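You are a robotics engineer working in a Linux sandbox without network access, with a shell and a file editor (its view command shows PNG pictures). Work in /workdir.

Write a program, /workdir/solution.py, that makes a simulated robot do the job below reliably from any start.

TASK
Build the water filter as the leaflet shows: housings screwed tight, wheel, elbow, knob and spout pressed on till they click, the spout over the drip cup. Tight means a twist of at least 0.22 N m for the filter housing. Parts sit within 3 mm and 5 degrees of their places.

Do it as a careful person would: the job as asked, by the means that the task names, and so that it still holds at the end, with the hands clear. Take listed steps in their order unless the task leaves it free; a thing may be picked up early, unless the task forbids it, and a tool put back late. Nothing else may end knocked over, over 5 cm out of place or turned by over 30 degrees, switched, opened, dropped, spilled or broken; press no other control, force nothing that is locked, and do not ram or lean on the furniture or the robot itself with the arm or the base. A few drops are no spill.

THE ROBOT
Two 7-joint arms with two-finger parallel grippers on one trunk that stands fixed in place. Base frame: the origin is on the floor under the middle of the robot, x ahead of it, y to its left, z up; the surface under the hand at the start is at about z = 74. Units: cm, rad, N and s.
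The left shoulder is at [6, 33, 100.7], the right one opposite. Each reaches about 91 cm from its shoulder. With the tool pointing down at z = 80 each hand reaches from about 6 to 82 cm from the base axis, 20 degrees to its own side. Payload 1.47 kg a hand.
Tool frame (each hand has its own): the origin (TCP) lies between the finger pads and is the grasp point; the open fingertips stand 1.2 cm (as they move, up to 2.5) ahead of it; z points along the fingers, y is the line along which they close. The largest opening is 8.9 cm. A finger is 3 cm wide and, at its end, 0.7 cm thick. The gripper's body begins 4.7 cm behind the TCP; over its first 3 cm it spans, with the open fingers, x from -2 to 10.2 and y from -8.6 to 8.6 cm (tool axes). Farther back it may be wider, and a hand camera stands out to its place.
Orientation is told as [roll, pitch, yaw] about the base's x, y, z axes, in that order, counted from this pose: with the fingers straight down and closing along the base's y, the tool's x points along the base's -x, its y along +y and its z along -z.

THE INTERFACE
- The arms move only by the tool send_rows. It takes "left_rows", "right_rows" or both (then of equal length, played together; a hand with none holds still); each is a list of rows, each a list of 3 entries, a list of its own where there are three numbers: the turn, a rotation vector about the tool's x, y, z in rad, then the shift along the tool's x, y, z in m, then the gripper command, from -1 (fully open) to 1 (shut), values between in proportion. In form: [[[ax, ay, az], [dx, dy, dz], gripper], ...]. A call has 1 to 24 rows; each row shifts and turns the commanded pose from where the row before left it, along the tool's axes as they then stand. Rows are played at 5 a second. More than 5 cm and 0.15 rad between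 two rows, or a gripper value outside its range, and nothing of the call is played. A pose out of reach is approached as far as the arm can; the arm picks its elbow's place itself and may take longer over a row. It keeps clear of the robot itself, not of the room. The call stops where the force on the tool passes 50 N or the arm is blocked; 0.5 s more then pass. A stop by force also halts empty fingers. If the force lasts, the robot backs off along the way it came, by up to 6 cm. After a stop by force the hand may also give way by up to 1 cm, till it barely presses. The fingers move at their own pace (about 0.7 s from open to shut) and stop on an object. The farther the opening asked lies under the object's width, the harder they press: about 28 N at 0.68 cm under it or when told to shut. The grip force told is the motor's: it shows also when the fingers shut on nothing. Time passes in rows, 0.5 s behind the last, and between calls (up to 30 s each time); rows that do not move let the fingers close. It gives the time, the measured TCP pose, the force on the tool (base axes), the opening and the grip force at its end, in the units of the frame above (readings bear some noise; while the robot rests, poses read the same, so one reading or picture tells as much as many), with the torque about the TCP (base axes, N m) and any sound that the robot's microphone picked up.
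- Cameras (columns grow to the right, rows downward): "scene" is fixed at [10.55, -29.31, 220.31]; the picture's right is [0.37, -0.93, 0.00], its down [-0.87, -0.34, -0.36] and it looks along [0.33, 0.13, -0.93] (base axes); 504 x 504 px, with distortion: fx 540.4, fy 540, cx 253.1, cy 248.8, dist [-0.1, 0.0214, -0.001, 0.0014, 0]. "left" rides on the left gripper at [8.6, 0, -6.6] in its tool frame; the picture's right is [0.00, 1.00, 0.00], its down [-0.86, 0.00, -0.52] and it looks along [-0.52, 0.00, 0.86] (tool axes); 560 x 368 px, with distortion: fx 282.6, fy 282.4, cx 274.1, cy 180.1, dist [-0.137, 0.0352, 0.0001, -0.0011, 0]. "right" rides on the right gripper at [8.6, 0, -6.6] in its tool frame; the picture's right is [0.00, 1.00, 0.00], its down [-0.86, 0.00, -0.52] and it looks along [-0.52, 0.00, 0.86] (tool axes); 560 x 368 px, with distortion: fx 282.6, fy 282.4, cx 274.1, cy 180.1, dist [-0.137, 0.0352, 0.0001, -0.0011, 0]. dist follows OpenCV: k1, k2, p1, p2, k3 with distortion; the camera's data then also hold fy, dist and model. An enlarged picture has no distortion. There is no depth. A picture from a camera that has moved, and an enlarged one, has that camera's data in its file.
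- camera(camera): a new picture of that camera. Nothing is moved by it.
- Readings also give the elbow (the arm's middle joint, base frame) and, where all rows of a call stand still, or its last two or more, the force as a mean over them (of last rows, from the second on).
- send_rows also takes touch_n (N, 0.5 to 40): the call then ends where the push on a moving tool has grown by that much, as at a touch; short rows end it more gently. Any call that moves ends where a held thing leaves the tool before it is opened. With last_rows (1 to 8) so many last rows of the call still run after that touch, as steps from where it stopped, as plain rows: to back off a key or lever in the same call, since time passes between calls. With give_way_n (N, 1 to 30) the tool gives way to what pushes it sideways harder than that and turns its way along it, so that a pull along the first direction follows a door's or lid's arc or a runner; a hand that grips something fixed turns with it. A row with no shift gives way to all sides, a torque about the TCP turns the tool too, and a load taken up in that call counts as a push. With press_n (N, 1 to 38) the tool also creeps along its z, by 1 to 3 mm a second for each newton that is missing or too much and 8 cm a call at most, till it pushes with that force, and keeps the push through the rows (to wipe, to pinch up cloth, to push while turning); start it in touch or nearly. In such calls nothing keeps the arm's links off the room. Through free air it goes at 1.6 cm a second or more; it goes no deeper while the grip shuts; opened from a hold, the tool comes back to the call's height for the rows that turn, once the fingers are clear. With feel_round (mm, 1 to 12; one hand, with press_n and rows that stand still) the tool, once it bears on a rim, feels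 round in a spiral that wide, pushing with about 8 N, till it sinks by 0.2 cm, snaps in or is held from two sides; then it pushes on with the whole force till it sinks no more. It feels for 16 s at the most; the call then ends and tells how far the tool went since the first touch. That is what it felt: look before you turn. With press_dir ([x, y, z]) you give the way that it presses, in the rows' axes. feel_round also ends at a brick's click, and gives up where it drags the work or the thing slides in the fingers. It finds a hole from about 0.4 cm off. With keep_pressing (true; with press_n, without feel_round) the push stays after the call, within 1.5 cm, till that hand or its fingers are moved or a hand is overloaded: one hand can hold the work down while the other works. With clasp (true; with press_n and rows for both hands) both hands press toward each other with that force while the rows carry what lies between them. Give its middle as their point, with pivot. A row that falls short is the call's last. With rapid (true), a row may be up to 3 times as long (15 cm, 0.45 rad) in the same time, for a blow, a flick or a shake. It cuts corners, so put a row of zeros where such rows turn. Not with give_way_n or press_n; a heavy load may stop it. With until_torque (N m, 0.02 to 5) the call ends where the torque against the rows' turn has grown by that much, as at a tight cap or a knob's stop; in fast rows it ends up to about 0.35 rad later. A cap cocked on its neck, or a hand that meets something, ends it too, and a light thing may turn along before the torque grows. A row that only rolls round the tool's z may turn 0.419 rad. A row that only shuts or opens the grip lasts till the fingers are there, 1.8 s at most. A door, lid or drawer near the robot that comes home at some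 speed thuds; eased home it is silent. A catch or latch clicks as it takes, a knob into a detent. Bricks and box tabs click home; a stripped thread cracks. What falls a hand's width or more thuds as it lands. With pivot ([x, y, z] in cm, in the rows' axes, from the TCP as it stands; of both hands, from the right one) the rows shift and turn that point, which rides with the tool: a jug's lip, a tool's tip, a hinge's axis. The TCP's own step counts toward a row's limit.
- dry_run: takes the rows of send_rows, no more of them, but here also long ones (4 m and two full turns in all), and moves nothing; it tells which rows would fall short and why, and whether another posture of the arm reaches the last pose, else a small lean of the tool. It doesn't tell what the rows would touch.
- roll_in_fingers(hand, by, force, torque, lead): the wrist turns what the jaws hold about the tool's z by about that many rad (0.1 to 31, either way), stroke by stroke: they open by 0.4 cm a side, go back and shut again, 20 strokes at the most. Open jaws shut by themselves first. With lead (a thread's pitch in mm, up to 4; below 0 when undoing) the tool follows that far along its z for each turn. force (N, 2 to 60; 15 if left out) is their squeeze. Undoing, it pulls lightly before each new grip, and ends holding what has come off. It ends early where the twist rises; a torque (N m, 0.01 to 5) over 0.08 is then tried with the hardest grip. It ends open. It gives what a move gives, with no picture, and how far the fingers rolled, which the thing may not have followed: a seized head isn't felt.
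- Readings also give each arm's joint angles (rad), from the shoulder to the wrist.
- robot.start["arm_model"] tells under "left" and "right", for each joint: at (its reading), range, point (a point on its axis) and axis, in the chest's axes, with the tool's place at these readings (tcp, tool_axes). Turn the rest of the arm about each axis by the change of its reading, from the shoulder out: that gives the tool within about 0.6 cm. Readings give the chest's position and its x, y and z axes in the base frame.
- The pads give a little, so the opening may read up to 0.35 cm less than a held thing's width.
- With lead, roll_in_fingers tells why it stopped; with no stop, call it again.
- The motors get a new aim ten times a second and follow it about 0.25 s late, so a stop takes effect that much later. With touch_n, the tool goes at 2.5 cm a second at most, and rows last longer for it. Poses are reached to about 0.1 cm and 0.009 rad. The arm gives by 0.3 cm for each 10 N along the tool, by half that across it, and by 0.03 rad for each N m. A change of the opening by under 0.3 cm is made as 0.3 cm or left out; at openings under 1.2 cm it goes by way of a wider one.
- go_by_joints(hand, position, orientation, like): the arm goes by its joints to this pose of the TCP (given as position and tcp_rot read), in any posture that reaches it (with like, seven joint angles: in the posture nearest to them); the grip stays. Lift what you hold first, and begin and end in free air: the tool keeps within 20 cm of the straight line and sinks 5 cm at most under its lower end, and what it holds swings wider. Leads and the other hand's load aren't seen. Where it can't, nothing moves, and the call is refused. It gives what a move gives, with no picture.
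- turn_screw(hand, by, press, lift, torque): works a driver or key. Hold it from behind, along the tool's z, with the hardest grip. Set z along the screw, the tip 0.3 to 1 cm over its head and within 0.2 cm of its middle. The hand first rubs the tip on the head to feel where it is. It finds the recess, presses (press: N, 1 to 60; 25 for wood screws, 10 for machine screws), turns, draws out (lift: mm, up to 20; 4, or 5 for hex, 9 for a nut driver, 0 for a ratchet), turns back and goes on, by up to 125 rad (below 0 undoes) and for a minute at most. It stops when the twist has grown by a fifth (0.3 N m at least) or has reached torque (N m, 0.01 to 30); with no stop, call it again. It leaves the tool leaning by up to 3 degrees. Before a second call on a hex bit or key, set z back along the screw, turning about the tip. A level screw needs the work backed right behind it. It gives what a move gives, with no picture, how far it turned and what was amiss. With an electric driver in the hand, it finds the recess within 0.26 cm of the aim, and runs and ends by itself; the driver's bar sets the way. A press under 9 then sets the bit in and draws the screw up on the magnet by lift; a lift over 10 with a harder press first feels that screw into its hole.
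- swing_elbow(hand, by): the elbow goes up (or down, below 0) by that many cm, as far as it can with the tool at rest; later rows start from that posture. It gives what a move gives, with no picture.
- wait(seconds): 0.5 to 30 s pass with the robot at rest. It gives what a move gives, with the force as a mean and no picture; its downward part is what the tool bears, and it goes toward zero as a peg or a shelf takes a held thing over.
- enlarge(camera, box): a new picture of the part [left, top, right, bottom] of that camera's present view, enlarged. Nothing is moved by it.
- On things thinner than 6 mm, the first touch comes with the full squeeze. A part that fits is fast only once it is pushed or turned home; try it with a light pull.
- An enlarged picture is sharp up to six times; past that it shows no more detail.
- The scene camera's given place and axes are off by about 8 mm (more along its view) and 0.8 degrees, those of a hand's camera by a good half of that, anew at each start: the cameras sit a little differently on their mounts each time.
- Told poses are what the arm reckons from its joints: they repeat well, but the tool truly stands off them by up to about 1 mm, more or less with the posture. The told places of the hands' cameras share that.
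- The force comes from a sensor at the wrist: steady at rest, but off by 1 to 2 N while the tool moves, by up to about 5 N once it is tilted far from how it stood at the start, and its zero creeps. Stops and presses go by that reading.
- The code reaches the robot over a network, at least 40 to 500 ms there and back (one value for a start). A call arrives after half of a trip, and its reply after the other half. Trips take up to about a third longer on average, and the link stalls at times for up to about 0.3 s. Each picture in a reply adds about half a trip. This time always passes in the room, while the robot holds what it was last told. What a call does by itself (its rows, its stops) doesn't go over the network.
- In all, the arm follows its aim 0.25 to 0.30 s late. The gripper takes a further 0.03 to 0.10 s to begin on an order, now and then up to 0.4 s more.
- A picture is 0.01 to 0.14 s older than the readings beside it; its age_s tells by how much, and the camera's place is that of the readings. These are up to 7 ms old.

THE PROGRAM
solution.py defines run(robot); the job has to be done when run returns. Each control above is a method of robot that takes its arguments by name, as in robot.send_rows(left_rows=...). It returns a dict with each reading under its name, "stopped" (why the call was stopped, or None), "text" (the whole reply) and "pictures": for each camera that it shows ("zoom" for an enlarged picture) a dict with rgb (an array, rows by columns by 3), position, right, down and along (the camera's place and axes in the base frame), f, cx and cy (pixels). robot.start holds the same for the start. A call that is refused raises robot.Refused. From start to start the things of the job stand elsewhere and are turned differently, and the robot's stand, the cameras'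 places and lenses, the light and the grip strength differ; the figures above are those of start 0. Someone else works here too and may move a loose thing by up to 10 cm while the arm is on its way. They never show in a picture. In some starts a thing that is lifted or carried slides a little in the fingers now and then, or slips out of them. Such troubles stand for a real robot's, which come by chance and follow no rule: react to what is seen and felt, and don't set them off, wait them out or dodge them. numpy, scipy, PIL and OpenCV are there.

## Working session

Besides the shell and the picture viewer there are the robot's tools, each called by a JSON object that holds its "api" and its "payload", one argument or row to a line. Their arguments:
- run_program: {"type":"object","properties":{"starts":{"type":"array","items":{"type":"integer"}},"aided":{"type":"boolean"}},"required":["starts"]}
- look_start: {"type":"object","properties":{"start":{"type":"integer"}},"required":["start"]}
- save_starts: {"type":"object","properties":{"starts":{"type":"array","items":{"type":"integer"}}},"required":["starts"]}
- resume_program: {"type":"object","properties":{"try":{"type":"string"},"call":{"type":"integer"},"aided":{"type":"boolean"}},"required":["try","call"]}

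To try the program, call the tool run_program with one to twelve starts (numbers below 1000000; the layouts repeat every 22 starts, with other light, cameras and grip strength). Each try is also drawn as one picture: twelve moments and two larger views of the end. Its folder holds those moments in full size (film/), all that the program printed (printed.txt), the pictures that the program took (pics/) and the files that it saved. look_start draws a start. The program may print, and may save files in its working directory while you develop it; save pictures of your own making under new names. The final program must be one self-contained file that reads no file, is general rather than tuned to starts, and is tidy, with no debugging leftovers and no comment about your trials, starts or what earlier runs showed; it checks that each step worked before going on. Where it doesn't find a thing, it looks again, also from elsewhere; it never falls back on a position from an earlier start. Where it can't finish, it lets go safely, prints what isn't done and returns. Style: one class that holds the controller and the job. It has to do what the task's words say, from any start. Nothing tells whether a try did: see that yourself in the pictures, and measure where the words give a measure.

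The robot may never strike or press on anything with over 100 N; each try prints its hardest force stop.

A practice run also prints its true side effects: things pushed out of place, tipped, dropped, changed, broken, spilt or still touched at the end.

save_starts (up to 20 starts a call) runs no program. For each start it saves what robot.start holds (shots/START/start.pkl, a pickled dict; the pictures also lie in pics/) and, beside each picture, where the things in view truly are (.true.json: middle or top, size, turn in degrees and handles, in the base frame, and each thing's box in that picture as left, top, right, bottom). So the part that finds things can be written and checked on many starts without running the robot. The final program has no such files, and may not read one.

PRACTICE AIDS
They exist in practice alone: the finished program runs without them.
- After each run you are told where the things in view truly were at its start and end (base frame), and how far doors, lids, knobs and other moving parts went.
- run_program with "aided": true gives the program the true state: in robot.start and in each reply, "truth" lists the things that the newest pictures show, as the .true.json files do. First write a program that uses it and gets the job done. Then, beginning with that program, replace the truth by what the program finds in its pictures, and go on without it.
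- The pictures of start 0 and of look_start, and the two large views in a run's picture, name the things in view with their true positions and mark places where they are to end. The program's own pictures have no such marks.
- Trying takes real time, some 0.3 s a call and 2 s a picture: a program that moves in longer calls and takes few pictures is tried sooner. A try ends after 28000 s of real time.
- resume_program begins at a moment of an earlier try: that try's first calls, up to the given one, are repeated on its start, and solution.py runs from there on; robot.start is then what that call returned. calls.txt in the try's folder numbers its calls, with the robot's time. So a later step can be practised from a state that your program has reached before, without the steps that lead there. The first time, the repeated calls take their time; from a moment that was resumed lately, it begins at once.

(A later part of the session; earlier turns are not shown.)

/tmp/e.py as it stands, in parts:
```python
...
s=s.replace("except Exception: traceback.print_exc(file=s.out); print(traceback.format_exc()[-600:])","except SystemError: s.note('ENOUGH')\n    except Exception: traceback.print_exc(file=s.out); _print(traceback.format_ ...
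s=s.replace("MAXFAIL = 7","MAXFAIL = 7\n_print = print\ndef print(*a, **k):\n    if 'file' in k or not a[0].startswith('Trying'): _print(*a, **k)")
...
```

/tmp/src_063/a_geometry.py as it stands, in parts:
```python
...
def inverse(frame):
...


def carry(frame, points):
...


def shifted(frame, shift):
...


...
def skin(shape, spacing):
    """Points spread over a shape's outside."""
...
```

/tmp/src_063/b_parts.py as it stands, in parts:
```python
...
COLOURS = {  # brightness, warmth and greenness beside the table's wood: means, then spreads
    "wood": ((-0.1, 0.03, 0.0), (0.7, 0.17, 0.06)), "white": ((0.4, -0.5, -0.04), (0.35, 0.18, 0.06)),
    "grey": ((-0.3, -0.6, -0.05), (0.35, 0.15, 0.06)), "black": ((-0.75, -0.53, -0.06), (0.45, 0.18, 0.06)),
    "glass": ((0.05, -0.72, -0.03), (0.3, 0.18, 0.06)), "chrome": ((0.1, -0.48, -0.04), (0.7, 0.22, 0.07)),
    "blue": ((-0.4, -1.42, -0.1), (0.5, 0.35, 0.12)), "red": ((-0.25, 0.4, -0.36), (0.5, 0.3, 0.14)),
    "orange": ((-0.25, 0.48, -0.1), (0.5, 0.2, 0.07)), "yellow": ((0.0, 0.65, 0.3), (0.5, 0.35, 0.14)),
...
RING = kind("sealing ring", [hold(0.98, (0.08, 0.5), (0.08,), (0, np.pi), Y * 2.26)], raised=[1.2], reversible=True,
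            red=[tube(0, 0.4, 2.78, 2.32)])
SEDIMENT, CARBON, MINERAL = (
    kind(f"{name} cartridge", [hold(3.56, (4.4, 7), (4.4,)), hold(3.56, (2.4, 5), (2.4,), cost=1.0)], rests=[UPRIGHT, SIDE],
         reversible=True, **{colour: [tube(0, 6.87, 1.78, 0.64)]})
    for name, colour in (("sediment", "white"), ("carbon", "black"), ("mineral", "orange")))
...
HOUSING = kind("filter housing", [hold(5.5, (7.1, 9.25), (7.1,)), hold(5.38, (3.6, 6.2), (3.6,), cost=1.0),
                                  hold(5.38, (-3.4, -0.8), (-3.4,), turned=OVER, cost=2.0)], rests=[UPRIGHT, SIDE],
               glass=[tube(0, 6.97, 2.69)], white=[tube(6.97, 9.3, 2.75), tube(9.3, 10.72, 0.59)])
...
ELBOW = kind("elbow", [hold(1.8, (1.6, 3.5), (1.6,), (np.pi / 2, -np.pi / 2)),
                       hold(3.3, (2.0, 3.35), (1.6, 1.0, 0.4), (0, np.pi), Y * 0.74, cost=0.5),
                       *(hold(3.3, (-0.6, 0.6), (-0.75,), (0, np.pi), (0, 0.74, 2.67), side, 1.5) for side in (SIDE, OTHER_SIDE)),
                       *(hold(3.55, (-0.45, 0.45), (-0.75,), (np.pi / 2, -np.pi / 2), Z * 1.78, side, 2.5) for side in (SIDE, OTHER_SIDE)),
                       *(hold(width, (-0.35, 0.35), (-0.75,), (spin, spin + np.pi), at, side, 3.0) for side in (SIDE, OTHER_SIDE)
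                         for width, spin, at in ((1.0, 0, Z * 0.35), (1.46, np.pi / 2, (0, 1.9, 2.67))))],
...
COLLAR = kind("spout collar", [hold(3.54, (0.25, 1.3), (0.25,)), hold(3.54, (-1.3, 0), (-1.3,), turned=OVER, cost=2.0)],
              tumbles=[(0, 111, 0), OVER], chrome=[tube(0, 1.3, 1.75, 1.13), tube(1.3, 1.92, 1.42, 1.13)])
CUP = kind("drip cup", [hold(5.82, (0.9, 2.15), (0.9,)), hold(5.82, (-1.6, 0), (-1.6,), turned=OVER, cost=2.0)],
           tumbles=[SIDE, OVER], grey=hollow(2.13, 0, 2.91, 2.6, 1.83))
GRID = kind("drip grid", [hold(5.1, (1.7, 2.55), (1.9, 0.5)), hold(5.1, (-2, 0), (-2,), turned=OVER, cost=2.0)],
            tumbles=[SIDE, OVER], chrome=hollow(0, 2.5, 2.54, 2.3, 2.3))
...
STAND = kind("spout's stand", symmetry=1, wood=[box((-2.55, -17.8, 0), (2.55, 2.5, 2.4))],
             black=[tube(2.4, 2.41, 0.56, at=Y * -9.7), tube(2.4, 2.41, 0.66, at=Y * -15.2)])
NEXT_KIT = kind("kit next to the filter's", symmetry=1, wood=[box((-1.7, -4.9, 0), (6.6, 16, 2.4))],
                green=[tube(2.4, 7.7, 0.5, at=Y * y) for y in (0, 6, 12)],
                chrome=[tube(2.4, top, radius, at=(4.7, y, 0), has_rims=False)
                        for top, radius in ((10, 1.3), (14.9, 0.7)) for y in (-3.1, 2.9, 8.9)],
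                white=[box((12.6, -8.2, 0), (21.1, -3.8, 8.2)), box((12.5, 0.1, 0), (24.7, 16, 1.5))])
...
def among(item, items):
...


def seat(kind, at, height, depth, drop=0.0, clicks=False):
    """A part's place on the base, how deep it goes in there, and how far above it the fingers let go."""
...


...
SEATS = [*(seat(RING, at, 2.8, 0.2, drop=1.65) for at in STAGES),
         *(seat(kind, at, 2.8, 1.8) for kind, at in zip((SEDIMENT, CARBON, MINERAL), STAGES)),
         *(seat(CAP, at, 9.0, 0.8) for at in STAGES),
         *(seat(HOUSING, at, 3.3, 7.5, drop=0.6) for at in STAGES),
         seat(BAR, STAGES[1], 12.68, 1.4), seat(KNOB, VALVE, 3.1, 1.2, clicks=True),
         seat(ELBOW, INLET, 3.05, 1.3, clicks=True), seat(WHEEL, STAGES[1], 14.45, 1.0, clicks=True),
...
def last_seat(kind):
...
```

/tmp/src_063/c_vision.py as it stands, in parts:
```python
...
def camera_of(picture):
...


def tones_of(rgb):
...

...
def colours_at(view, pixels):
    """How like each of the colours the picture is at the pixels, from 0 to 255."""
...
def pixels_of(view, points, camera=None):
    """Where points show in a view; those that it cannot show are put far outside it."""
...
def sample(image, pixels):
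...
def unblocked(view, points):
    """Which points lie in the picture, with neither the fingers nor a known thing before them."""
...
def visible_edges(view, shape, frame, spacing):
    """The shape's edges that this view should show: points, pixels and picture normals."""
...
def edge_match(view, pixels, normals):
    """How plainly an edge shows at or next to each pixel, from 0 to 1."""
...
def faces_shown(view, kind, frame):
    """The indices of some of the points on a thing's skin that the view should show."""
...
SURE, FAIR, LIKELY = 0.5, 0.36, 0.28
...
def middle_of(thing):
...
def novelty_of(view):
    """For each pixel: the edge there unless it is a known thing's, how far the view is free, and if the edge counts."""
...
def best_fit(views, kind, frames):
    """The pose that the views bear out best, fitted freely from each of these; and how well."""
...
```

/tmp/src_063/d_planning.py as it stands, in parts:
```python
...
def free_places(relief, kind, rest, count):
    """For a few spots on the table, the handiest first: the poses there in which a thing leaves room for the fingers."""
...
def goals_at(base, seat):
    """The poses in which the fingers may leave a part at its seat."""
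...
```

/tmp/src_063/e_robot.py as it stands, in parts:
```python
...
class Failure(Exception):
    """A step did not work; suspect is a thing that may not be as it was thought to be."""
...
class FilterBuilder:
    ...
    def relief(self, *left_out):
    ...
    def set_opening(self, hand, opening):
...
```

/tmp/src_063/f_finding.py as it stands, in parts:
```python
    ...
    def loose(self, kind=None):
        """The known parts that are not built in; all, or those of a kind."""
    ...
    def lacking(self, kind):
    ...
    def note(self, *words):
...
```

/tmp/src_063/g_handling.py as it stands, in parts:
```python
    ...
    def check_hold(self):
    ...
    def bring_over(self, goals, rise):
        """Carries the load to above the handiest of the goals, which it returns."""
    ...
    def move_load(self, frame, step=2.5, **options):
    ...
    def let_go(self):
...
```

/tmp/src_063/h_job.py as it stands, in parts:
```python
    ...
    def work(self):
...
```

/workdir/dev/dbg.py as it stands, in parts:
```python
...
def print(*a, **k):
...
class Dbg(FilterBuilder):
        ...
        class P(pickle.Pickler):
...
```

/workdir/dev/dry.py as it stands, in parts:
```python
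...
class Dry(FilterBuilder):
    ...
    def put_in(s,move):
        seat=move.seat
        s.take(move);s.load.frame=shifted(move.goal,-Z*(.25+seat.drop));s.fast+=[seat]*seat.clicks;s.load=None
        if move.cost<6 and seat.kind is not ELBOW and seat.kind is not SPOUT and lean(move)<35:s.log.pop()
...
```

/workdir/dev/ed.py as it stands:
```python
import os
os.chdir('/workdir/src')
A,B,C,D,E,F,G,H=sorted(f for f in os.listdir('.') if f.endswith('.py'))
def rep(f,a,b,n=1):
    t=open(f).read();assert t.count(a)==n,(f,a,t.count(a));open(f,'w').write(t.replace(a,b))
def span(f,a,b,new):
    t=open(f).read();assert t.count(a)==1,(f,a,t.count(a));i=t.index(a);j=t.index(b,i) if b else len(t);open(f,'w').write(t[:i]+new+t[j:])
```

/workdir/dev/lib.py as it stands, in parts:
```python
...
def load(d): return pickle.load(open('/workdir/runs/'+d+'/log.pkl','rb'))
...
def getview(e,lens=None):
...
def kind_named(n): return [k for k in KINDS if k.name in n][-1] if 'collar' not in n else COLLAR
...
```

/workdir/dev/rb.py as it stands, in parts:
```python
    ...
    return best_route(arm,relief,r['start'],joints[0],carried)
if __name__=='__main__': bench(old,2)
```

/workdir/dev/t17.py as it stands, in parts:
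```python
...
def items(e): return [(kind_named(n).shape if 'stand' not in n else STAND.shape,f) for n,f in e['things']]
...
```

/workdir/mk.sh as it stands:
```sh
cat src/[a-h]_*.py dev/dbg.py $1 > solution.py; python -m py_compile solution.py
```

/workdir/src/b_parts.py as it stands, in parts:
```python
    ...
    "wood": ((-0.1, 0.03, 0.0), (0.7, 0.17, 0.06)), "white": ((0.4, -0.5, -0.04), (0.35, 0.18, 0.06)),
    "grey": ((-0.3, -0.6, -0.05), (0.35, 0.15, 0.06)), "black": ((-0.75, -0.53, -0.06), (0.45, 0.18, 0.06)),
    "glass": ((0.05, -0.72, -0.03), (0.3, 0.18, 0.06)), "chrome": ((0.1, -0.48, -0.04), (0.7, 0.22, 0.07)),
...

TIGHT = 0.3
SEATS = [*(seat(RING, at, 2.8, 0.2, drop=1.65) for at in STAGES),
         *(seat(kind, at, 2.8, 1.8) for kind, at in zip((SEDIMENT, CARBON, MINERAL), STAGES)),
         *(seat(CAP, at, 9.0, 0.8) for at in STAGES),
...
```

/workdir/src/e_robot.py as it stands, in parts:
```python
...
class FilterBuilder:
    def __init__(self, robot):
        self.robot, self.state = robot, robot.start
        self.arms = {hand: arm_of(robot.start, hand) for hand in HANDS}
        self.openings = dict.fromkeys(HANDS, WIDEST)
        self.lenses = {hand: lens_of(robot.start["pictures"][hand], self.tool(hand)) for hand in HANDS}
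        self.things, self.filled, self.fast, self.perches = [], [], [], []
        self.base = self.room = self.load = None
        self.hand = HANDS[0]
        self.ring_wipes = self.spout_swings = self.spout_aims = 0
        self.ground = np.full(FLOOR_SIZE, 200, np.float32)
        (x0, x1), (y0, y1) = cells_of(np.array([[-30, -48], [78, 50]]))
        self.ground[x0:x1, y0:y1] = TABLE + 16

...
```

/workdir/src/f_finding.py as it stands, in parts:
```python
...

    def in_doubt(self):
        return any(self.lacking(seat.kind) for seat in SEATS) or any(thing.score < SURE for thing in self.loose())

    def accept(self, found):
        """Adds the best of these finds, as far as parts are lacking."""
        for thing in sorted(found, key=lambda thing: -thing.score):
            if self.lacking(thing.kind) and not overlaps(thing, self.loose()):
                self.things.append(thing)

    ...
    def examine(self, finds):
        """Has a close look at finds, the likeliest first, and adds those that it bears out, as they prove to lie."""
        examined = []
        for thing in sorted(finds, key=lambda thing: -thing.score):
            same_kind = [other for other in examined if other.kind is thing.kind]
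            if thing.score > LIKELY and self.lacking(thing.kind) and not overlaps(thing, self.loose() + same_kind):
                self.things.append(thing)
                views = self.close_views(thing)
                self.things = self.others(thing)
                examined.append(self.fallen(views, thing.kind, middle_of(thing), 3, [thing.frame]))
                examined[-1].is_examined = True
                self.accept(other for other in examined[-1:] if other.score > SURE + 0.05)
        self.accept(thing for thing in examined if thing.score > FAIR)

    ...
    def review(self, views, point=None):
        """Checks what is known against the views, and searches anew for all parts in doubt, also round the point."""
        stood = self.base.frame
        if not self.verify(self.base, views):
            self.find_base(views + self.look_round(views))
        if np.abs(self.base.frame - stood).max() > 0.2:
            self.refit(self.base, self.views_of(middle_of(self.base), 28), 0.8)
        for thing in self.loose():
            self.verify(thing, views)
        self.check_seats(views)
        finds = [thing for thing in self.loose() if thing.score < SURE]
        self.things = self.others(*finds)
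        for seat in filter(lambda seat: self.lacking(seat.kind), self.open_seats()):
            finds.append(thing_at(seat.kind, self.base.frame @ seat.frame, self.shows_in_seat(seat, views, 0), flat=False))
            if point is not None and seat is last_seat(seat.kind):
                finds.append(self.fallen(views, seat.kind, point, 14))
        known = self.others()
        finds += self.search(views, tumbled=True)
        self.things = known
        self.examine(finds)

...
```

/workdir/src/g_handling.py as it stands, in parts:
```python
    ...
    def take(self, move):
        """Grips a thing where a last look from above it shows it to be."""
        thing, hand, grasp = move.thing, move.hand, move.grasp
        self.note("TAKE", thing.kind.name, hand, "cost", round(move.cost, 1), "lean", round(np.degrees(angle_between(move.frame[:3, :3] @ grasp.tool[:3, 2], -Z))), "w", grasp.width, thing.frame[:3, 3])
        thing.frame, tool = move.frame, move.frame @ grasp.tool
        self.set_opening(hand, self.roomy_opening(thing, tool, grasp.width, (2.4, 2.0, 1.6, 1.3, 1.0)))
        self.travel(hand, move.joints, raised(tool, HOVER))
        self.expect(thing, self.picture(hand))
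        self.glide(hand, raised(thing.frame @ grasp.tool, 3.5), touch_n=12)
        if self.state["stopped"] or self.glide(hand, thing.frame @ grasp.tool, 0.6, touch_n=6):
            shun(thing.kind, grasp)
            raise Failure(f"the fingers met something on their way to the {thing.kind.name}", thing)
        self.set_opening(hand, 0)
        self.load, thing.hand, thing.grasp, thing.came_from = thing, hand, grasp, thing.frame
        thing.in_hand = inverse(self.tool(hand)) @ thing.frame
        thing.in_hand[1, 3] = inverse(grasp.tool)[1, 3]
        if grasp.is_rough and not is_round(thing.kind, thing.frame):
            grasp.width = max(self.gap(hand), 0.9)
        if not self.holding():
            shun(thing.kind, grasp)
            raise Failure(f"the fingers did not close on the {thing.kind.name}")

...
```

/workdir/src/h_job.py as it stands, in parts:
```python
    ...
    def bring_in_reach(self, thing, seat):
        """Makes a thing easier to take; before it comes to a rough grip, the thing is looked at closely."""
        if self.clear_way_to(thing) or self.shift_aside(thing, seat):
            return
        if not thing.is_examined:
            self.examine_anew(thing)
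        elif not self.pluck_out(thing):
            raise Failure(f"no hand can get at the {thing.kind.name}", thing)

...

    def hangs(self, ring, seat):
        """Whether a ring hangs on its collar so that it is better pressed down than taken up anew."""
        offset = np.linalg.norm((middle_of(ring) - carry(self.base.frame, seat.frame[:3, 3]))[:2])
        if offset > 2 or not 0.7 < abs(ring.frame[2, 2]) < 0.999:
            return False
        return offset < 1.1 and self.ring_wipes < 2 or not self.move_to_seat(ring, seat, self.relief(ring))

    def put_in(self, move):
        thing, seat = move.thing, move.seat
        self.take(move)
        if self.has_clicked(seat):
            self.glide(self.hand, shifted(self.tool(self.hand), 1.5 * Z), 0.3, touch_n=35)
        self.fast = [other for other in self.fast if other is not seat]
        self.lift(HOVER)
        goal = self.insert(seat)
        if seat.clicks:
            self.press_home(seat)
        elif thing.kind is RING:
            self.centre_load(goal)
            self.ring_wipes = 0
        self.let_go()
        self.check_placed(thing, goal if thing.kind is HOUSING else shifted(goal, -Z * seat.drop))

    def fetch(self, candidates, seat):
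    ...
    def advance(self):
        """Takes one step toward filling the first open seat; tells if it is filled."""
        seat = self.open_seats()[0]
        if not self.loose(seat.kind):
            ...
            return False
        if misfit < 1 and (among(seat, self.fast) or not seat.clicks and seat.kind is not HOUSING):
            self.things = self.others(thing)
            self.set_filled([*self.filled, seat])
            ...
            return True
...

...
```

View /workdir/v/a.png

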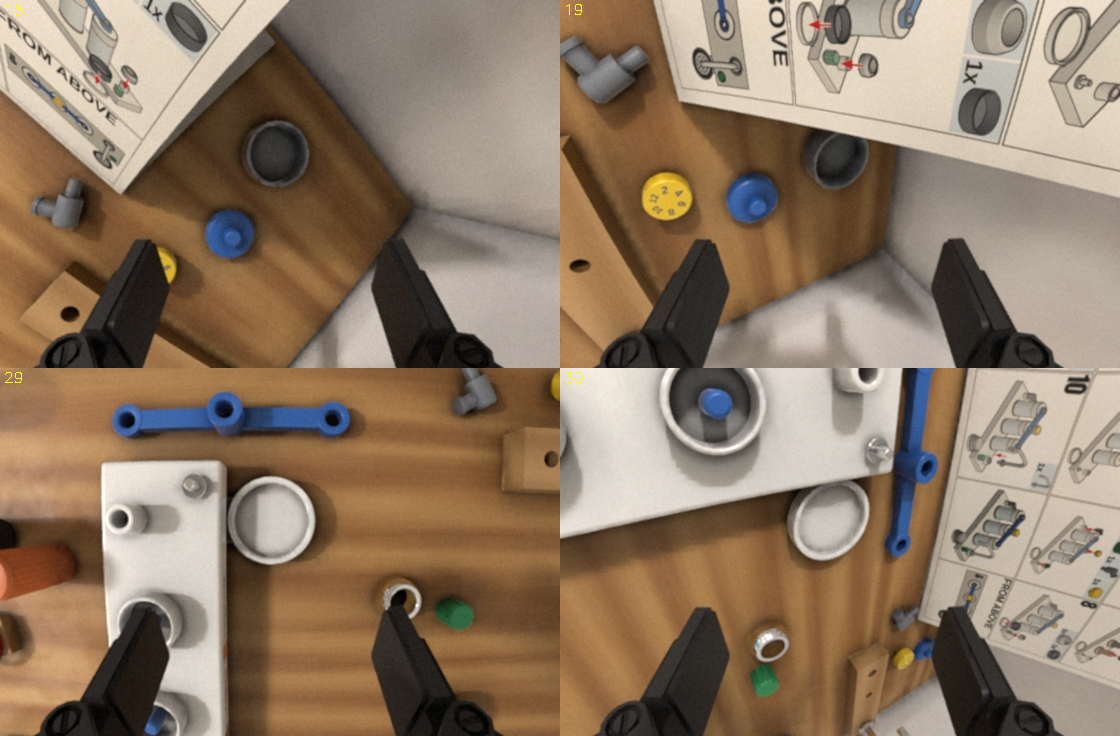

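```bash
cd /workdir/dev; sed -n 1,/^def.view_of/p ../src/c_vision.py; cat lib.py off.py; ls /workdir/runs | tail -3; ls /workdir/runs | wc -l; du -sh /workdir/runs; df -h /workdir | tail -1
```

```text
# ---------------------------------------------------------------- pictures

def camera_of(picture):
    axes = np.column_stack([picture["right"], picture["down"], picture["along"]])
    return pose(picture["position"], Rotation.from_matrix(axes).as_matrix())


def tones_of(rgb):
    return np.log(np.float32(rgb) + 8) @ np.float32([[1 / 3, 1, -0.5], [1 / 3, 0, 1], [1 / 3, -1, -0.5]])


def lens_of(picture, tool):
    """A hand camera: its told place, its error there, and how like each colour its pixel values are."""
    tones = tones_of(picture["rgb"][::3, ::3].reshape(-1, 3))
    wood = np.median(tones[tones[:, 1] > np.percentile(tones[:, 1], 90) - 0.25], 0)
    tones = tones_of(np.indices((64, 64, 64)).reshape(3, -1).T * 4 + 1.5) - wood
    likeness = [np.exp(-0.5 * np.square((tones - mean) / deviation).sum(1)) for mean, deviation in COLOURS.values()]
    return SimpleNamespace(told=inverse(tool) @ camera_of(picture), error=np.zeros(6),
                           likeness=np.uint8(255 * np.column_stack(likeness)))


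def view_of(picture, lens, tool, gap):
import glob,pickle,sys
for f in sorted(glob.glob('/workdir/src/[a-d]_*.py')): exec(compile(open(f).read(),f,'exec'))
from mont import mont
np.set_printoptions(precision=3,suppress=True,linewidth=150)
def load(d): return pickle.load(open('/workdir/runs/'+d+'/log.pkl','rb'))
def mkview(e):
    tool=pose(*e['pose']);v=view_of(e['pic'],tool);v.blockers=[(shape_of(fingers(e['r'][e['cam']+'_finger_gap'])),tool,.5)];v.raw=e['pic']['rgb'];v.tag=e['tag'];return v
def draw(v,items,sp=.12,s=1,crop=None):
    im=cv2.resize(v.raw if hasattr(v,'raw') else v.rgb.astype(np.uint8),None,fx=s,fy=s,interpolation=cv2.INTER_CUBIC)
    im=np.clip(im*min(2.2,235/max(30,np.percentile(im,99.5))),0,255).astype(np.uint8);allp=[]
    for sh,T in items:
        p=visible_edges(v,sh,T,sp)[1];allp.append(p)
        for u in (p+.5)*s-.5: cv2.circle(im,tuple(int(round(a*16)) for a in u),10,(255,0,255),-1,cv2.LINE_AA,4)
    if crop:
        p=np.vstack(allp)
        if len(p):
            c=((p.min(0)+p.max(0))/2+.5)*s;im=cv2.getRectSubPix(im,crop,tuple(map(float,c)))
        else: im=im[:crop[1],:crop[0]]
    return im
def tri(vs,uv):
    A=np.zeros((3,3));b=np.zeros(3)
    for v,u in zip(vs,uv):
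        K=np.array([[v.focal[0],0,v.middle[0]],[0,v.focal[1],v.middle[1]],[0,0,1]])
        n=cv2.undistortPoints(np.array(u,float).reshape(1,1,2),K,np.array(v.dist)).ravel();d=unit(camera_in(v)[:3,:3]@np.r_[n,1]);M=np.eye(3)-np.outer(d,d);A+=M;b+=M@camera_in(v)[:3,3]
    return np.linalg.solve(A,b)
def onz(v,u,z):
    K=np.array([[v.focal[0],0,v.middle[0]],[0,v.focal[1],v.middle[1]],[0,0,1]])
    n=cv2.undistortPoints(np.array(u,float).reshape(-1,1,2),K,np.array(v.dist)).reshape(-1,2);d=np.c_[n,np.ones(len(n))]@camera_in(v)[:3,:3].T;c=camera_in(v)[:3,3];return c+d*(z-c[2])/d[:,2:]
import time
def loadrun(d):
    d=glob.glob('/workdir/runs/'+d)[-1]
    L=pickle.load(open(d+'/log.pkl','rb'));return L
def getview(e,lens=None):
    p=dict(e['pic']);p['rgb']=cv2.imdecode(p['rgb'],1)
    v=view_of(p,lens or SimpleNamespace(**e['lens']),e['tool'],e['gap']);v.hand=e['cam'];v.raw=p['rgb']
    return v
def survey(n,cal=True):
    L=loadrun('01[12]_start%d'%n);ls={}
    for h in HANDS:
        e=[e for e in L['pics'] if e['cam']==h][3];ls[h]=lens_of({**e['pic'],'rgb':cv2.imdecode(e['pic']['rgb'],1)},e['tool'])
        if cal:ls[h].error=pickle.load(open('/workdir/dev/cal.pkl','rb'))[n,h]
    return L,[getview(e,ls[e['cam']]) for e in L['pics']],ls
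KINDS=[BASE,RING,SEDIMENT,CARBON,MINERAL,CAP,HOUSING,BAR,KNOB,WHEEL,ELBOW,COLLAR,CUP,GRID,SPOUT]
def kind_named(n): return [k for k in KINDS if k.name in n][-1] if 'collar' not in n else COLLAR
def truthpose(t):
    k=kind_named(t['name']);c=np.array(t['centre']);y=np.radians(t['yaw'])
    if k is BASE:return k,yawed((*c[:2],TABLE),y)@pose((0,3.55,0))
    s=k.shape.skin;mid=(s.min(0)+s.max(0))/2
    if t['tilt']>45:return k,yawed(c,y)@pose(axes=turn(-Y*np.pi/2))@pose(-mid)
    return k,yawed(c,y)@pose(-mid)
import sys,os,glob,gzip,pickle
sys.path.insert(0,'/workdir/dev')
from lib import *
for f in ('e_robot','f_finding','g_handling','h_job'): pass
exec(compile(''.join(open(f).read() for f in sorted(glob.glob('/workdir/src/[e-h]_*.py'))),'cls','exec'))
def restore(run,tag=-1):
    d=glob.glob('/workdir/runs/'+run+'*')[-1];ls=[l for l in open(d+'/out.txt') if 'CHECKPOINT' in l]
    l=ls[tag] if isinstance(tag,int) else [l for l in ls if tag in l][-1]
    t=float(l.split(' t ')[1].split()[0]);fs=[f for f in glob.glob('/workdir/ck/*.gz') if abs(float(f[:-3].split('_')[-1])-t)<.51]
    f=l.split()[-1] if l.split()[-1].endswith('.gz') else max(fs,key=os.path.getmtime)
    class U(pickle.Unpickler):
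        def persistent_load(p,k): return eval(k)
    class R: start=pickle.load(open('/workdir/shots/0/start.pkl','rb'))
    s=FilterBuilder(R);vars(s).update(U(gzip.open(f)).load());s.base.kind=built(s.filled);s.note=print
    return s
def show(s,out='/workdir/v/a.png'):
    r=s.relief()[200:540,100:640,0][::-1,::-1]-74
    cv2.imwrite(out,cv2.resize(cv2.applyColorMap(np.uint8(np.sqrt(r.clip(0,25))*51),cv2.COLORMAP_TURBO),None,fx=1.6,fy=1.6,interpolation=0))
063_start123
063_start124
063_start125
187
9.8G	/workdir/runs
/dev/vda        252G   13G   69G  16% /
```

```bash
cd /workdir/dev; cat > t10.py <<'E'
from lib import *
def parts(views,kind,frame):
    out=[]
    for view in views:
        _,pixels,normals=visible_edges(view,kind.shape,frame,.3);shown=faces_shown(view,kind,frame)
        if len(pixels)<9 or len(shown)<6: continue
        px=pixels_of(view,carry(frame,kind.shape.skin[shown]));lk=colours_at(view,px)[0]/255
        fresh=sample(novelty_of(view)[2],pixels)[0];m=edge_match(view,pixels,normals)
        own=lk[np.arange(len(shown)),kind.shape.tints[shown]]
        out.append([own.mean(),lk[:,1].mean(),np.mean(own>lk[:,1]),m.mean(),fresh.mean(),(m*fresh).mean(),(m*fresh).sum()/(fresh.sum()+1e-6)])
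    return np.mean(out,0) if out else np.zeros(7)
def shape_named(n):return STAND.shape if 'stand' in n else NEXT_KIT.shape if 'next' in n else kind_named(n).shape
if __name__=='__main__':
  res=[]
  for d in sorted(glob.glob('/workdir/runs/'+sys.argv[1])):
    L=pickle.load(open(d+'/log.pkl','rb'))['pics']
    for kind in (CUP,GRID,COLLAR,ELBOW):
        st=last_seat(kind);got={0:[],1:[]}
        for i,e in enumerate(L):
            b=[f for n,f in e['things'] if n=='base']
            if not b or i<16 or e['tool'] is None: continue
            F=b[0]@st.frame;cam=camera_of(e['pic']);loc=carry(inverse(cam),F[:3,3])
            if not(8<loc[2]<34 and abs(loc[0])<.7*loc[2] and abs(loc[1])<.45*loc[2]):continue
            own=[f for n,f in e['things'] if n==kind.name]
            if not own: continue
            dist=np.linalg.norm((own[0]-F)[:3,3])
            if .8<dist<15:continue
            if kind is GRID and not any(n==CUP.name and np.linalg.norm((f-F)[:3,3])<1 for n,f in e['things']):continue
            if kind is CUP and any(n==GRID.name and np.linalg.norm((f-F)[:3,3])<9 for n,f in e['things']):continue
            got[int(dist<1)].append((i,e,F))
        for lab,l in got.items():
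            n=0
            for i,e,F in l[::-1]:
                if n==2:break
                v=getview(e);v.blockers=[(shape_named(n_),f) for n_,f in e['things'] if n_!=kind.name]
                if unblocked(v,carry(F,kind.shape.skin[:60])).mean()<.5:continue
                n+=1
                f,sc=best_fit([v],kind,[F]+([] if lab else [shifted(F,Z*h) for h in (-.5,-1,-1.5)]))
                res.append((kind.name,lab,d[-12:],i,sc,parts([v],kind,f)))
  pickle.dump(res,open('/tmp/t10_%s.pkl'%sys.argv[2],'wb'))
E
export OMP_NUM_THREADS=1; (timeout 560 python t10.py "063_*" a & timeout 560 python t10.py "062_*" b; wait); cat > t11.py <<'E'
import pickle,numpy as np
np.set_printoptions(precision=2,suppress=True,linewidth=150)
R=sum((pickle.load(open('/tmp/t10_%s.pkl'%k,'rb')) for k in 'ab'),[])
print('score own white own>white edges fresh freshsupport freshmean')
for name in sorted({r[0] for r in R}):
    for lab in (0,1):
        A=np.array([[r[4],*r[5]] for r in R if r[0]==name and r[1]==lab])
        if len(A):
            print(name,lab,len(A))
            for p in ((50,90,100) if not lab else (0,10,50)):print('   ',p,np.percentile(A,p,0))
E
python t11.py
```

```text
score own white own>white edges fresh freshsupport freshmean
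drip cup 0 34
    50 [0.36 0.23 0.58 0.2  0.66 0.41 0.17 0.54]
    90 [0.52 0.63 0.68 0.88 0.82 0.53 0.33 0.71]
    100 [0.81 0.7  0.72 1.   0.83 0.75 0.47 0.75]
drip cup 1 34
    0 [0.23 0.17 0.08 0.12 0.41 0.39 0.21 0.33]
    10 [0.44 0.33 0.1  0.4  0.45 0.61 0.25 0.37]
    50 [0.6  0.47 0.2  0.66 0.61 0.64 0.31 0.57]
drip grid 0 30
    50 [0.71 0.41 0.13 0.97 0.72 0.08 0.02 0.14]
    90 [0.94 0.54 0.36 1.   0.94 0.46 0.14 0.88]
    100 [0.97 0.75 0.56 1.   0.97 0.51 0.3  0.98]
drip grid 1 33
    0 [0.74 0.62 0.42 0.37 0.74 0.   0.   0.  ]
    10 [0.8  0.7  0.48 0.48 0.8  0.01 0.01 0.69]
    50 [0.9  0.73 0.55 0.57 0.9  0.16 0.15 0.94]
elbow 0 40
    50 [0.13 0.16 0.54 0.15 0.24 0.44 0.03 0.07]
    90 [0.21 0.26 0.65 0.24 0.4  0.6  0.1  0.25]
    100 [0.28 0.48 0.73 0.44 0.57 0.71 0.22 0.44]
elbow 1 22
    0 [0.38 0.35 0.06 0.31 0.38 0.31 0.2  0.46]
    10 [0.52 0.37 0.14 0.43 0.52 0.37 0.23 0.56]
    50 [0.66 0.51 0.31 0.68 0.66 0.45 0.32 0.7 ]
spout collar 0 35
    50 [0.31 0.79 0.55 0.8  0.31 0.6  0.17 0.3 ]
    90 [0.49 0.86 0.64 0.99 0.49 0.74 0.24 0.43]
    100 [0.61 0.88 0.7  1.   0.61 0.82 0.28 0.45]
spout collar 1 34
    0 [0.   0.   0.   0.07 0.07 0.4  0.03 0.05]
    10 [0.5  0.67 0.44 0.45 0.5  0.47 0.22 0.45]
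    50 [0.71 0.81 0.6  0.88 0.71 0.58 0.46 0.81]
```

```bash
cd /workdir/dev; cat > t12.py <<'E'
from lib import *
from t10 import shape_named
out=[]
for d in sorted(glob.glob('/workdir/runs/06[23]_*')):
    L=pickle.load(open(d+'/log.pkl','rb'));P=L['pics']
    if len(P)<30: continue
    T=P[24]['things'] if 'start118' not in d else P[20]['things']
    row=[]
    for kind in (CUP,ELBOW,CARBON,SEDIMENT):
        f=[f for n,f in T if n==kind.name]
        if not f: row.append('-');continue
        tones=[]
        for e in P[:16]:
            loc=carry(inverse(camera_of(e['pic'])),f[0][:3,3])
            if not(8<loc[2]<60 and abs(loc[0])<.8*loc[2] and abs(loc[1])<.5*loc[2]):continue
            e2=[q for q in P[16:] if q['cam']==e['cam']][0]
            v=getview(e,SimpleNamespace(**e2['lens']));v.blockers=[(shape_named(n),g) for n,g in T if n!=kind.name]
            s=faces_shown(v,kind,f[0])
            if len(s)<20:continue
            lk=v.lens.likeness[:,0].argmax();wood=tones_of(np.array(np.unravel_index(lk,(64,64,64)))*4+1.5)-COLOURS['wood'][0]
            tones.append(tones_of(sample(v.rgb,pixels_of(v,carry(f[0],kind.shape.skin[s])))[0])-wood)
        row.append('%s(%.0f,%.0f) %s'%(kind.name[-4:],*f[0][:2,3],np.median(np.vstack(tones),0)[:2].round(2)) if tones else '-')
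    print(d[-3:],*row)
E
python t12.py
```

```text
104  cup(55,-38) [-0.39 -0.67] lbow(46,-36) [-0.2  -0.58] idge(44,7) [-0.78 -0.48] idge(47,26) [ 0.17 -0.42]
105  cup(46,-9) [-0.21 -0.66] lbow(55,-31) [-0.14 -0.54] idge(62,14) [-0.82 -0.53] idge(79,18) [ 0.35 -0.49]
106  cup(42,-36) [-0.32 -0.63] lbow(73,-34) [-0.4  -0.53] idge(73,24) [-0.59 -0.5 ] idge(49,-8) [ 0.38 -0.45]
107  cup(46,-23) [-0.18 -0.67] lbow(82,-28) [-0.35 -0.54] idge(44,2) [-0.58 -0.43] idge(49,41) [ 0.1  -0.41]
110  cup(40,-13) [-0.23 -0.66] lbow(47,-34) [-0.17 -0.54] idge(46,-1) [-0.69 -0.43] idge(92,25) [ 0.42 -0.49]
111  cup(47,-15) [-0.18 -0.65] lbow(80,-39) [-0.28 -0.52] idge(42,-5) [-0.59 -0.44] idge(44,10) [ 0.38 -0.41]
112  cup(56,-35) [-0.21 -0.64] lbow(78,-41) [-0.22 -0.52] idge(48,11) [-0.68 -0.43] idge(35,25) [ 0.24 -0.43]
113  cup(39,-11) [-0.22 -0.67] lbow(57,-36) [-0.27 -0.53] idge(38,8) [-0.71 -0.45] idge(84,22) [ 0.35 -0.48]
114  cup(55,-32) [-0.22 -0.63] lbow(78,-36) [-0.29 -0.53] idge(42,12) [-0.56 -0.42] idge(49,22) [ 0.31 -0.42]
115  cup(85,-33) [-0.47 -0.65] lbow(64,-48) [-0.05 -0.6 ] idge(47,17) [-0.82 -0.43] idge(41,26) [ 0.21 -0.4 ]
116  cup(64,-35) [-0.3  -0.66] lbow(78,-35) [-0.41 -0.55] idge(63,31) [-0.82 -0.45] idge(74,21) [ 0.22 -0.48]
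117  cup(56,-36) [-0.28 -0.63] lbow(82,-32) [-0.27 -0.56] idge(76,30) [-0.72 -0.48] idge(91,37) [ 0.21 -0.47]
118  cup(91,-32) [-0.8  -0.62] lbow(78,-21) [-0.32 -0.52] idge(64,21) [-0.88 -0.41] idge(87,35) [ 0.18 -0.47]
119  cup(34,-22) [-0.06 -0.65] lbow(45,-14) [-0.19 -0.54] idge(42,6) [-0.62 -0.47] idge(49,32) [ 0.16 -0.4 ]
120  cup(48,-43) [-0.09 -0.63] lbow(45,-29) [-0.14 -0.57] idge(72,36) [-0.85 -0.49] idge(74,9) [ 0.4 -0.5]
121  cup(55,-37) [-0.41 -0.63] lbow(46,-14) [-0.23 -0.56] idge(40,-8) [-0.7  -0.49] idge(75,18) [ 0.35 -0.49]
122  cup(46,-24) [-0.2  -0.67] lbow(79,-37) [-0.16 -0.55] idge(39,16) [-0.68 -0.46] idge(69,27) [ 0.28 -0.45]
123  cup(41,-28) [-0.14 -0.66] lbow(77,-45) [-0.24 -0.57] idge(38,30) [-0.68 -0.43] idge(49,36) [ 0.19 -0.41]
124  cup(48,-36) [-0.24 -0.67] lbow(46,-42) [-0.19 -0.62] idge(76,34) [-0.6  -0.52] idge(37,-4) [ 0.43 -0.47]
125  cup(39,-39) [-0.27 -0.65] lbow(43,-1) [-0.06  0.02] idge(87,23) [-0.69 -0.5 ] idge(44,5) [ 0.36 -0.44]
```

```bash
cd /workdir/dev; cat > e79.py <<'E'
from ed import *
rep(B,'"grey": ((-0.3, -0.6, -0.05), (0.35, 0.15, 0.06))','"grey": ((-0.38, -0.6, -0.05), (0.42, 0.15, 0.06))')
rep(B,"""TIGHT = 0.3
""","""TIGHT = 0.3
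LIKE_THEIR_SEATS = (COLLAR, CUP, GRID)
""")
rep(E,"""        self.things, self.filled, self.fast, self.perches = [], [], [], []
        self.base = self.room = self.load = None
""","""        self.things, self.filled, self.fast, self.perches, self.misses = [], [], [], [], []
        self.base = self.room = self.load = self.last_reached = None
""")
rep(F,"""    def in_doubt(self):
        return any(self.lacking(seat.kind) for seat in SEATS) or any(thing.score < SURE for thing in self.loose())
""","""    def offset(self, thing, seat):
        \"\"\"How far a part's middle is beside the axis of a seat.\"\"\"
        return np.linalg.norm((middle_of(thing) - carry(self.base.frame, seat.frame[:3, 3]))[:2])

    def credit(self, thing):
        \"\"\"How sure a part is: less so where one was sought in vain, and where an empty seat may pass for it.\"\"\"
        doubts = sum(kind is thing.kind and np.linalg.norm((spot - middle_of(thing))[:2]) < 2 for kind, spot in self.misses)
        if among(thing.kind, LIKE_THEIR_SEATS) and last_seat(thing.kind) is not self.last_reached:
            doubts += 3 * (self.offset(thing, last_seat(thing.kind)) < 2)
        return min(thing.score, FAIR + (thing.score - FAIR) * 0.45 ** doubts)

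    def miss(self, thing, text):
        \"\"\"The failure to take a part, which from now on speaks against its being there.\"\"\"
        self.misses.append((thing.kind, middle_of(thing)))
        return Failure(text, thing)

    def in_doubt(self):
        return any(self.lacking(seat.kind) for seat in SEATS) or any(self.credit(thing) < SURE for thing in self.loose())
""")
rep(F,"""        for thing in sorted(found, key=lambda thing: -thing.score):
            if self.lacking""","""        for thing in sorted(found, key=self.credit, reverse=True):
            if self.lacking""")
rep(F,"""        for thing in sorted(finds, key=lambda thing: -thing.score):
""","""        for thing in sorted(finds, key=self.credit, reverse=True):
""")
rep(F,"if other.score > SURE + 0.05)","if self.credit(other) > SURE + 0.05)")
rep(F,"        finds = [thing for thing in self.loose() if thing.score < SURE]","        finds = [thing for thing in self.loose() if self.credit(thing) < SURE]")
rep(G,"""            raise Failure(f"the fingers met something on their way to the {thing.kind.name}", thing)""","""            raise self.miss(thing, f"the fingers met something on their way to the {thing.kind.name}")""")
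rep(G,"""            raise Failure(f"the fingers did not close on the {thing.kind.name}")""","""            raise self.miss(thing, f"the fingers did not close on the {thing.kind.name}")""")
rep(H,"""            raise Failure(f"no hand can get at the {thing.kind.name}", thing)""","""            raise self.miss(thing, f"no hand can get at the {thing.kind.name}")""")
rep(H,"""        offset = np.linalg.norm((middle_of(ring) - carry(self.base.frame, seat.frame[:3, 3]))[:2])
""","""        offset = self.offset(ring, seat)
""")
rep(H,"""            self.ring_wipes = 0
        self.let_go()
""","""            self.ring_wipes = 0
        self.last_reached = seat
        self.let_go()
""")
rep(H,"""        if misfit < 1 and (among(seat, self.fast) or not seat.clicks and seat.kind is not HOUSING):
""","""        if misfit < 1 and self.was_felt(seat):
""")
rep(H,"""    def hangs(self""","""    def was_felt(self, seat):
        \"\"\"Whether the hand has felt a part go home there; a ring is let fall, and goes by sight alone.\"\"\"
        if seat.clicks or seat.kind is HOUSING:
            return among(seat, self.fast)
        return seat is self.last_reached or seat.kind is RING

    def hangs(self""")
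E
python e79.py; grep -n "last_reached" ../src/*.py
```

```text
../src/e_robot.py:24:        self.base = self.room = self.load = self.last_reached = None
../src/f_finding.py:59:        if among(thing.kind, LIKE_THEIR_SEATS) and last_seat(thing.kind) is not self.last_reached:
../src/h_job.py:195:        return seat is self.last_reached or seat.kind is RING
../src/h_job.py:217:        self.last_reached = seat
```

```bash
cd /workdir/dev; cat > e80.py <<'E'
from ed import *
rep(G,"""        self.load, thing.hand, thing.grasp, thing.came_from = thing, hand, grasp, thing.frame
""","""        self.load, self.last_reached = thing, None
        thing.hand, thing.grasp, thing.came_from = hand, grasp, thing.frame
""")
E
python e80.py; sed -i 's/s.fast+=\[seat\]\*seat.clicks;s.load=None/s.fast+=[seat]*seat.clicks;s.load=None;s.last_reached=seat/' dry.py
cat > x5.py <<'E'
MAXFAIL = 14
done = []
_ins = Dbg.insert
def insert(s, seat):
    n = done.count(seat.kind.name)
    if among(seat.kind, LIKE_THEIR_SEATS) and n < 2:
        done.append(seat.kind.name)
        goal = s.bring_over(goals_at(s.base, seat), seat.depth + 2.5)
        if n == 0:
            spot = free_places(s.relief(), seat.kind, np.eye(4), 1)[0][0]
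            s.move_load(shifted(goal, 4 * Z)); f = shifted(goal, (spot - goal)[:3, 3] * (1, 1, 0)); s.move_load(shifted(f, 4 * Z)); f[2, 3] = 76; s.move_load(f)
        else: s.move_load(shifted(goal, Z * (seat.depth - .5)))
        s.note('FORCED DROP', n); s.set_opening(s.hand, s.load.grasp.width + 1.5); s.check_hold()
    return _ins(s, seat)
Dbg.insert = insert
def main(s): s.work()
E
cd ..; grep "CHECKPOINT wheel" runs/063_start12[14]/out.txt; mkdir -p /tmp/ck_063; mv ck/* /tmp/ck_063/; for f in $(grep -h "CHECKPOINT wheel" runs/063_start12[14]/out.txt | awk '{print $NF}'); do cp /tmp/ck_063/$(basename $f) ck/; done; ls ck; sh mk.sh dev/x5.py
```

```text
runs/063_start121/out.txt:    CHECKPOINT wheel call 446 t 1183.0 /workdir/ck/31_36_102_59_-11_98_1183.gz
runs/063_start124/out.txt:    CHECKPOINT wheel call 515 t 1197.0 /workdir/ck/65_-1_97_31_-36_102_1197.gz
31_36_102_59_-11_98_1183.gz
65_-1_97_31_-36_102_1197.gz
```

{"api": "resume_program", "payload": {
  "try": "runs/063_start121",
  "call": 446,
  "aided": true
}}

```text
start 121: the program ran to its end; ended at 2130 s after 366 calls; force stops 0; side effects: none; picture: runs/064_start121/film.png
truly, at the start (base frame, cm): water filter base middle [62.6, -8.4, 76.4], turned 97.0 degrees; sealing ring middle [43.1, 30.2, 75.4], turned 107.0 degrees; sediment cartridge middle [75.1, 17.9, 77.5], turned -129.0 degrees; cartridge cap middle [35.5, -16.4, 75.1], turned -32.0 degrees; sealing ring middle [45.2, 23.0, 75.4], turned 107.0 degrees; carbon cartridge middle [40.0, -7.5, 77.5], turned 85.0 degrees; cartridge cap middle [64.3, -34.3, 75.1], turned -21.0 degrees; sealing ring middle [47.4, 15.9, 75.4], turned 107.0 degrees; mineral cartridge middle [61.8, 36.2, 77.5], turned 175.0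 degrees; cartridge cap middle [58.0, -46.0, 75.1], turned -35.0 degrees; top bar middle [75.4, -8.5, 75.4], turned -90.0 degrees; spout collar middle [83.7, -44.3, 75.0], turned 168.0 degrees; drip cup middle [55.4, -36.5, 75.1], turned -167.0 degrees; drip grid middle [46.9, -42.1, 75.3], turned -126.0 degrees; filter housing middle [88.3, 29.2, 76.7], turned 145.0 degrees; filter housing middle [65.1, 22.7, 76.7], turned 79.0 degrees
truly, at the end (base frame, cm): water filter base middle [62.6, -8.3, 76.4], turned 97.0 degrees; sealing ring middle [58.7, -11.2, 77.0], turned 114.0 degrees; sealing ring middle [57.8, -3.1, 77.0], turned 114.0 degrees; carbon cartridge middle [58.8, -11.3, 80.3], turned 92.0 degrees; mineral cartridge middle [57.8, -3.0, 80.3], turned 89.0 degrees; cartridge cap middle [57.8, -3.0, 84.1], turned 16.0 degrees; top bar middle [58.8, -11.2, 88.1], turned -83.0 degrees; spout collar middle [55.6, 4.6, 77.8], turned -13.0 degrees; drip cup middle [55.4, -36.5, 75.1], turned -167.0 degrees; drip grid middle [46.9, -42.1, 75.3], turned -126.0 degrees; filter housing middle [57.8, -3.0, 82.7], turned 70.0 degrees; filter housing middle [58.8, -11.3, 82.7], turned 74.0 degrees; month wheel middle [58.8, -11.2, 89.6], turned -83.0 degrees; filter spout middle [71.4, -42.3, 81.5], turned 180.0 degrees; flow knob middle [60.0, 7.5, 78.3], turned 167.0 degrees; seal rest middle [45.2, 23.1, 74.6], turned -73.0 degrees
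Giving up: no hand can get at the spout collar.
Not in place: spout collar, drip cup, drip grid, spout.
```

```bash
cd /workdir; grep -E "FAIL|FORCED|TAKE|FALLEN|TRUE|found|PLACED|SEATED" runs/064_start121/out.txt | cut -c1-170 | head -60
```

```text
    TAKE spout collar right cost 3.6 lean 15 w 3.54 [ 83.68 -44.44  74.  ]
    FORCED DROP 0
    FAILURE the spout collar left the fingers
    FALLEN spout collar [44.33  0.22 74.96] tilt 0.0 0.86 flat True reach 14
    TRUE ([43.9, 0.0, 81.7], 0) ([44.1, 0.0, 77.0], 0) ([44.4, 0.3, 75.0], 0)
    found spout collar (44.3 0.2 74.0) up 1.0 s 0.85
    FALLEN spout collar [44.34  0.2  74.96] tilt 0.0 0.81 flat True reach 3
    TRUE ([43.9, 0.0, 81.7], 0) ([44.1, 0.0, 77.0], 0) ([44.4, 0.3, 75.0], 0)
    TAKE spout collar right cost 2.4 lean 0 w 3.54 [44.34  0.2  74.  ]
    FORCED DROP 1
    FAILURE the spout collar left the fingers
    FALLEN spout collar [55.55  4.55 77.85] tilt 6.0 0.65 flat False reach 14
    TRUE ([55.5, 4.5, 82.5], 0) ([55.5, 4.6, 79.3], 0) ([55.6, 4.6, 77.8], 0)
    found spout collar (80.8 -18.2 76.1) up -0.4 s 0.39 (55.8 32.5 76.1) up -0.4 s 0.38 (59.8 32.8 76.1) up -0.4 s 0.33 (46.4 22.6 76.1) up -0.4 s 0.30
    FALLEN spout collar [55.54  4.53 77.86] tilt 6.0 0.75 flat False reach 3
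    TRUE ([55.5, 4.5, 82.5], 0) ([55.5, 4.6, 79.3], 0) ([55.6, 4.6, 77.8], 0)
    FALLEN spout collar [ 79.15 -18.46  76.54] tilt 86.0 0.47 flat False reach 3
    TRUE ([55.5, 4.5, 82.5], 0) ([55.5, 4.6, 79.3], 0) ([55.6, 4.6, 77.8], 0)
    FALLEN spout collar [55.5  35.85 75.48] tilt 45.0 0.24 flat False reach 3
    TRUE ([55.5, 4.5, 82.5], 0) ([55.5, 4.6, 79.3], 0) ([55.6, 4.6, 77.8], 0)
    FALLEN spout collar [60.37 33.2  75.85] tilt 90.0 0.27 flat False reach 3
    TRUE ([55.5, 4.5, 82.5], 0) ([55.5, 4.6, 79.3], 0) ([55.6, 4.6, 77.8], 0)
    found spout collar (74.3 42.8 76.1) up -0.4 s 0.35 (69.5 42.7 76.1) up -0.4 s 0.32 (85.3 -37.6 76.1) up -0.4 s 0.29
    FALLEN spout collar [ 79.04 -18.5   76.43] tilt 89.0 0.46 flat False reach 3
    TRUE ([55.5, 4.5, 82.5], 0) ([55.5, 4.6, 79.3], 0) ([55.6, 4.6, 77.8], 0)
    FALLEN spout collar [55.46  4.57 77.63] tilt 3.0 0.77 flat False reach 3
    TRUE ([55.5, 4.5, 82.5], 0) ([55.5, 4.6, 79.3], 0) ([55.6, 4.6, 77.8], 0)
    FALLEN spout collar [73.85 40.   83.36] tilt 3.0 0.4 flat False reach 3
    TRUE ([55.5, 4.5, 82.5], 0) ([55.5, 4.6, 79.3], 0) ([55.6, 4.6, 77.8], 0)
    FALLEN spout collar [68.03 47.11 77.96] tilt 109.0 0.52 flat False reach 3
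    TRUE ([55.5, 4.5, 82.5], 0) ([55.5, 4.6, 79.3], 0) ([55.6, 4.6, 77.8], 0)
    FALLEN spout collar [ 86.3  -33.    76.43] tilt 87.0 0.7 flat False reach 3
    TRUE ([55.5, 4.5, 82.5], 0) ([55.5, 4.6, 79.3], 0) ([55.6, 4.6, 77.8], 0)
    FAILURE no hand can get at the spout collar
    FALLEN spout collar [ 88.6  -33.83  76.17] tilt 127.0 0.47 flat False reach 3
    TRUE ([55.5, 4.5, 82.5], 0) ([55.5, 4.6, 79.3], 0) ([55.6, 4.6, 77.8], 0)
    FALLEN spout collar [ 79.22 -28.97  75.47] tilt 110.0 0.43 flat False reach 14
    TRUE ([55.5, 4.5, 82.5], 0) ([55.5, 4.6, 79.3], 0) ([55.6, 4.6, 77.8], 0)
    found spout collar (54.0 -18.7 76.1) up -0.4 s 0.43
    FALLEN spout collar [ 78.93 -26.65  75.54] tilt 88.0 0.66 flat False reach 3
    TRUE ([55.5, 4.5, 82.5], 0) ([55.5, 4.6, 79.3], 0) ([55.6, 4.6, 77.8], 0)
    FAILURE no hand can get at the spout collar
    FALLEN spout collar [ 78.19 -27.59  75.62] tilt 91.0 0.64 flat False reach 3
    TRUE ([55.5, 4.5, 82.5], 0) ([55.5, 4.6, 79.3], 0) ([55.6, 4.6, 77.8], 0)
    FALLEN spout collar [ 80.58 -33.64  75.65] tilt 102.0 0.43 flat False reach 14
    TRUE ([55.5, 4.5, 82.5], 0) ([55.5, 4.6, 79.3], 0) ([55.6, 4.6, 77.8], 0)
    found spout collar (87.5 13.6 76.1) up -0.4 s 0.47 (85.4 15.5 76.1) up -0.4 s 0.37 (63.1 -4.7 76.1) up -0.4 s 0.29
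    FALLEN spout collar [86.27  9.36 76.67] tilt 100.0 0.45 flat False reach 3
    TRUE ([55.5, 4.5, 82.5], 0) ([55.5, 4.6, 79.3], 0) ([55.6, 4.6, 77.8], 0)
    FALLEN spout collar [ 78.49 -30.96  75.61] tilt 109.0 0.48 flat False reach 3
    TRUE ([55.5, 4.5, 82.5], 0) ([55.5, 4.6, 79.3], 0) ([55.6, 4.6, 77.8], 0)
    FALLEN spout collar [ 78.84 -28.21  75.47] tilt 91.0 0.66 flat False reach 3
    TRUE ([55.5, 4.5, 82.5], 0) ([55.5, 4.6, 79.3], 0) ([55.6, 4.6, 77.8], 0)
    FALLEN spout collar [87.11 12.21 77.09] tilt 138.0 0.36 flat False reach 3
    TRUE ([55.5, 4.5, 82.5], 0) ([55.5, 4.6, 79.3], 0) ([55.6, 4.6, 77.8], 0)
    FALLEN spout collar [62.34 -3.26 78.57] tilt 79.0 0.44 flat False reach 3
    TRUE ([55.5, 4.5, 82.5], 0) ([55.5, 4.6, 79.3], 0) ([55.6, 4.6, 77.8], 0)
    found spout collar (74.1 40.4 76.1) up -0.4 s 0.39 (64.1 -19.3 76.1) up -0.4 s 0.36
    FALLEN spout collar [ 78.86 -28.27  75.5 ] tilt 89.0 0.66 flat False reach 3
    TRUE ([55.5, 4.5, 82.5], 0) ([55.5, 4.6, 79.3], 0) ([55.6, 4.6, 77.8], 0)
```

```bash
cd /workdir; grep -B6 -E "FALLEN spout collar \[ ?(86.3 |68.03|78.93|79.15)" runs/064_start121/out.txt | grep -E "pic|FALLEN"
```

```text
499 pic 12 right
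502 pic 13 right
    FALLEN spout collar [ 79.15 -18.46  76.54] tilt 86.0 0.47 flat False reach 3
550 pic 33 left
553 pic 34 left
    FALLEN spout collar [68.03 47.11 77.96] tilt 109.0 0.52 flat False reach 3
558 pic 35 right
560 pic 36 right
    FALLEN spout collar [ 86.3  -33.    76.43] tilt 87.0 0.7 flat False reach 3
584 pic 44 right
586 pic 45 right
    FALLEN spout collar [ 78.93 -26.65  75.54] tilt 88.0 0.66 flat False reach 3
```

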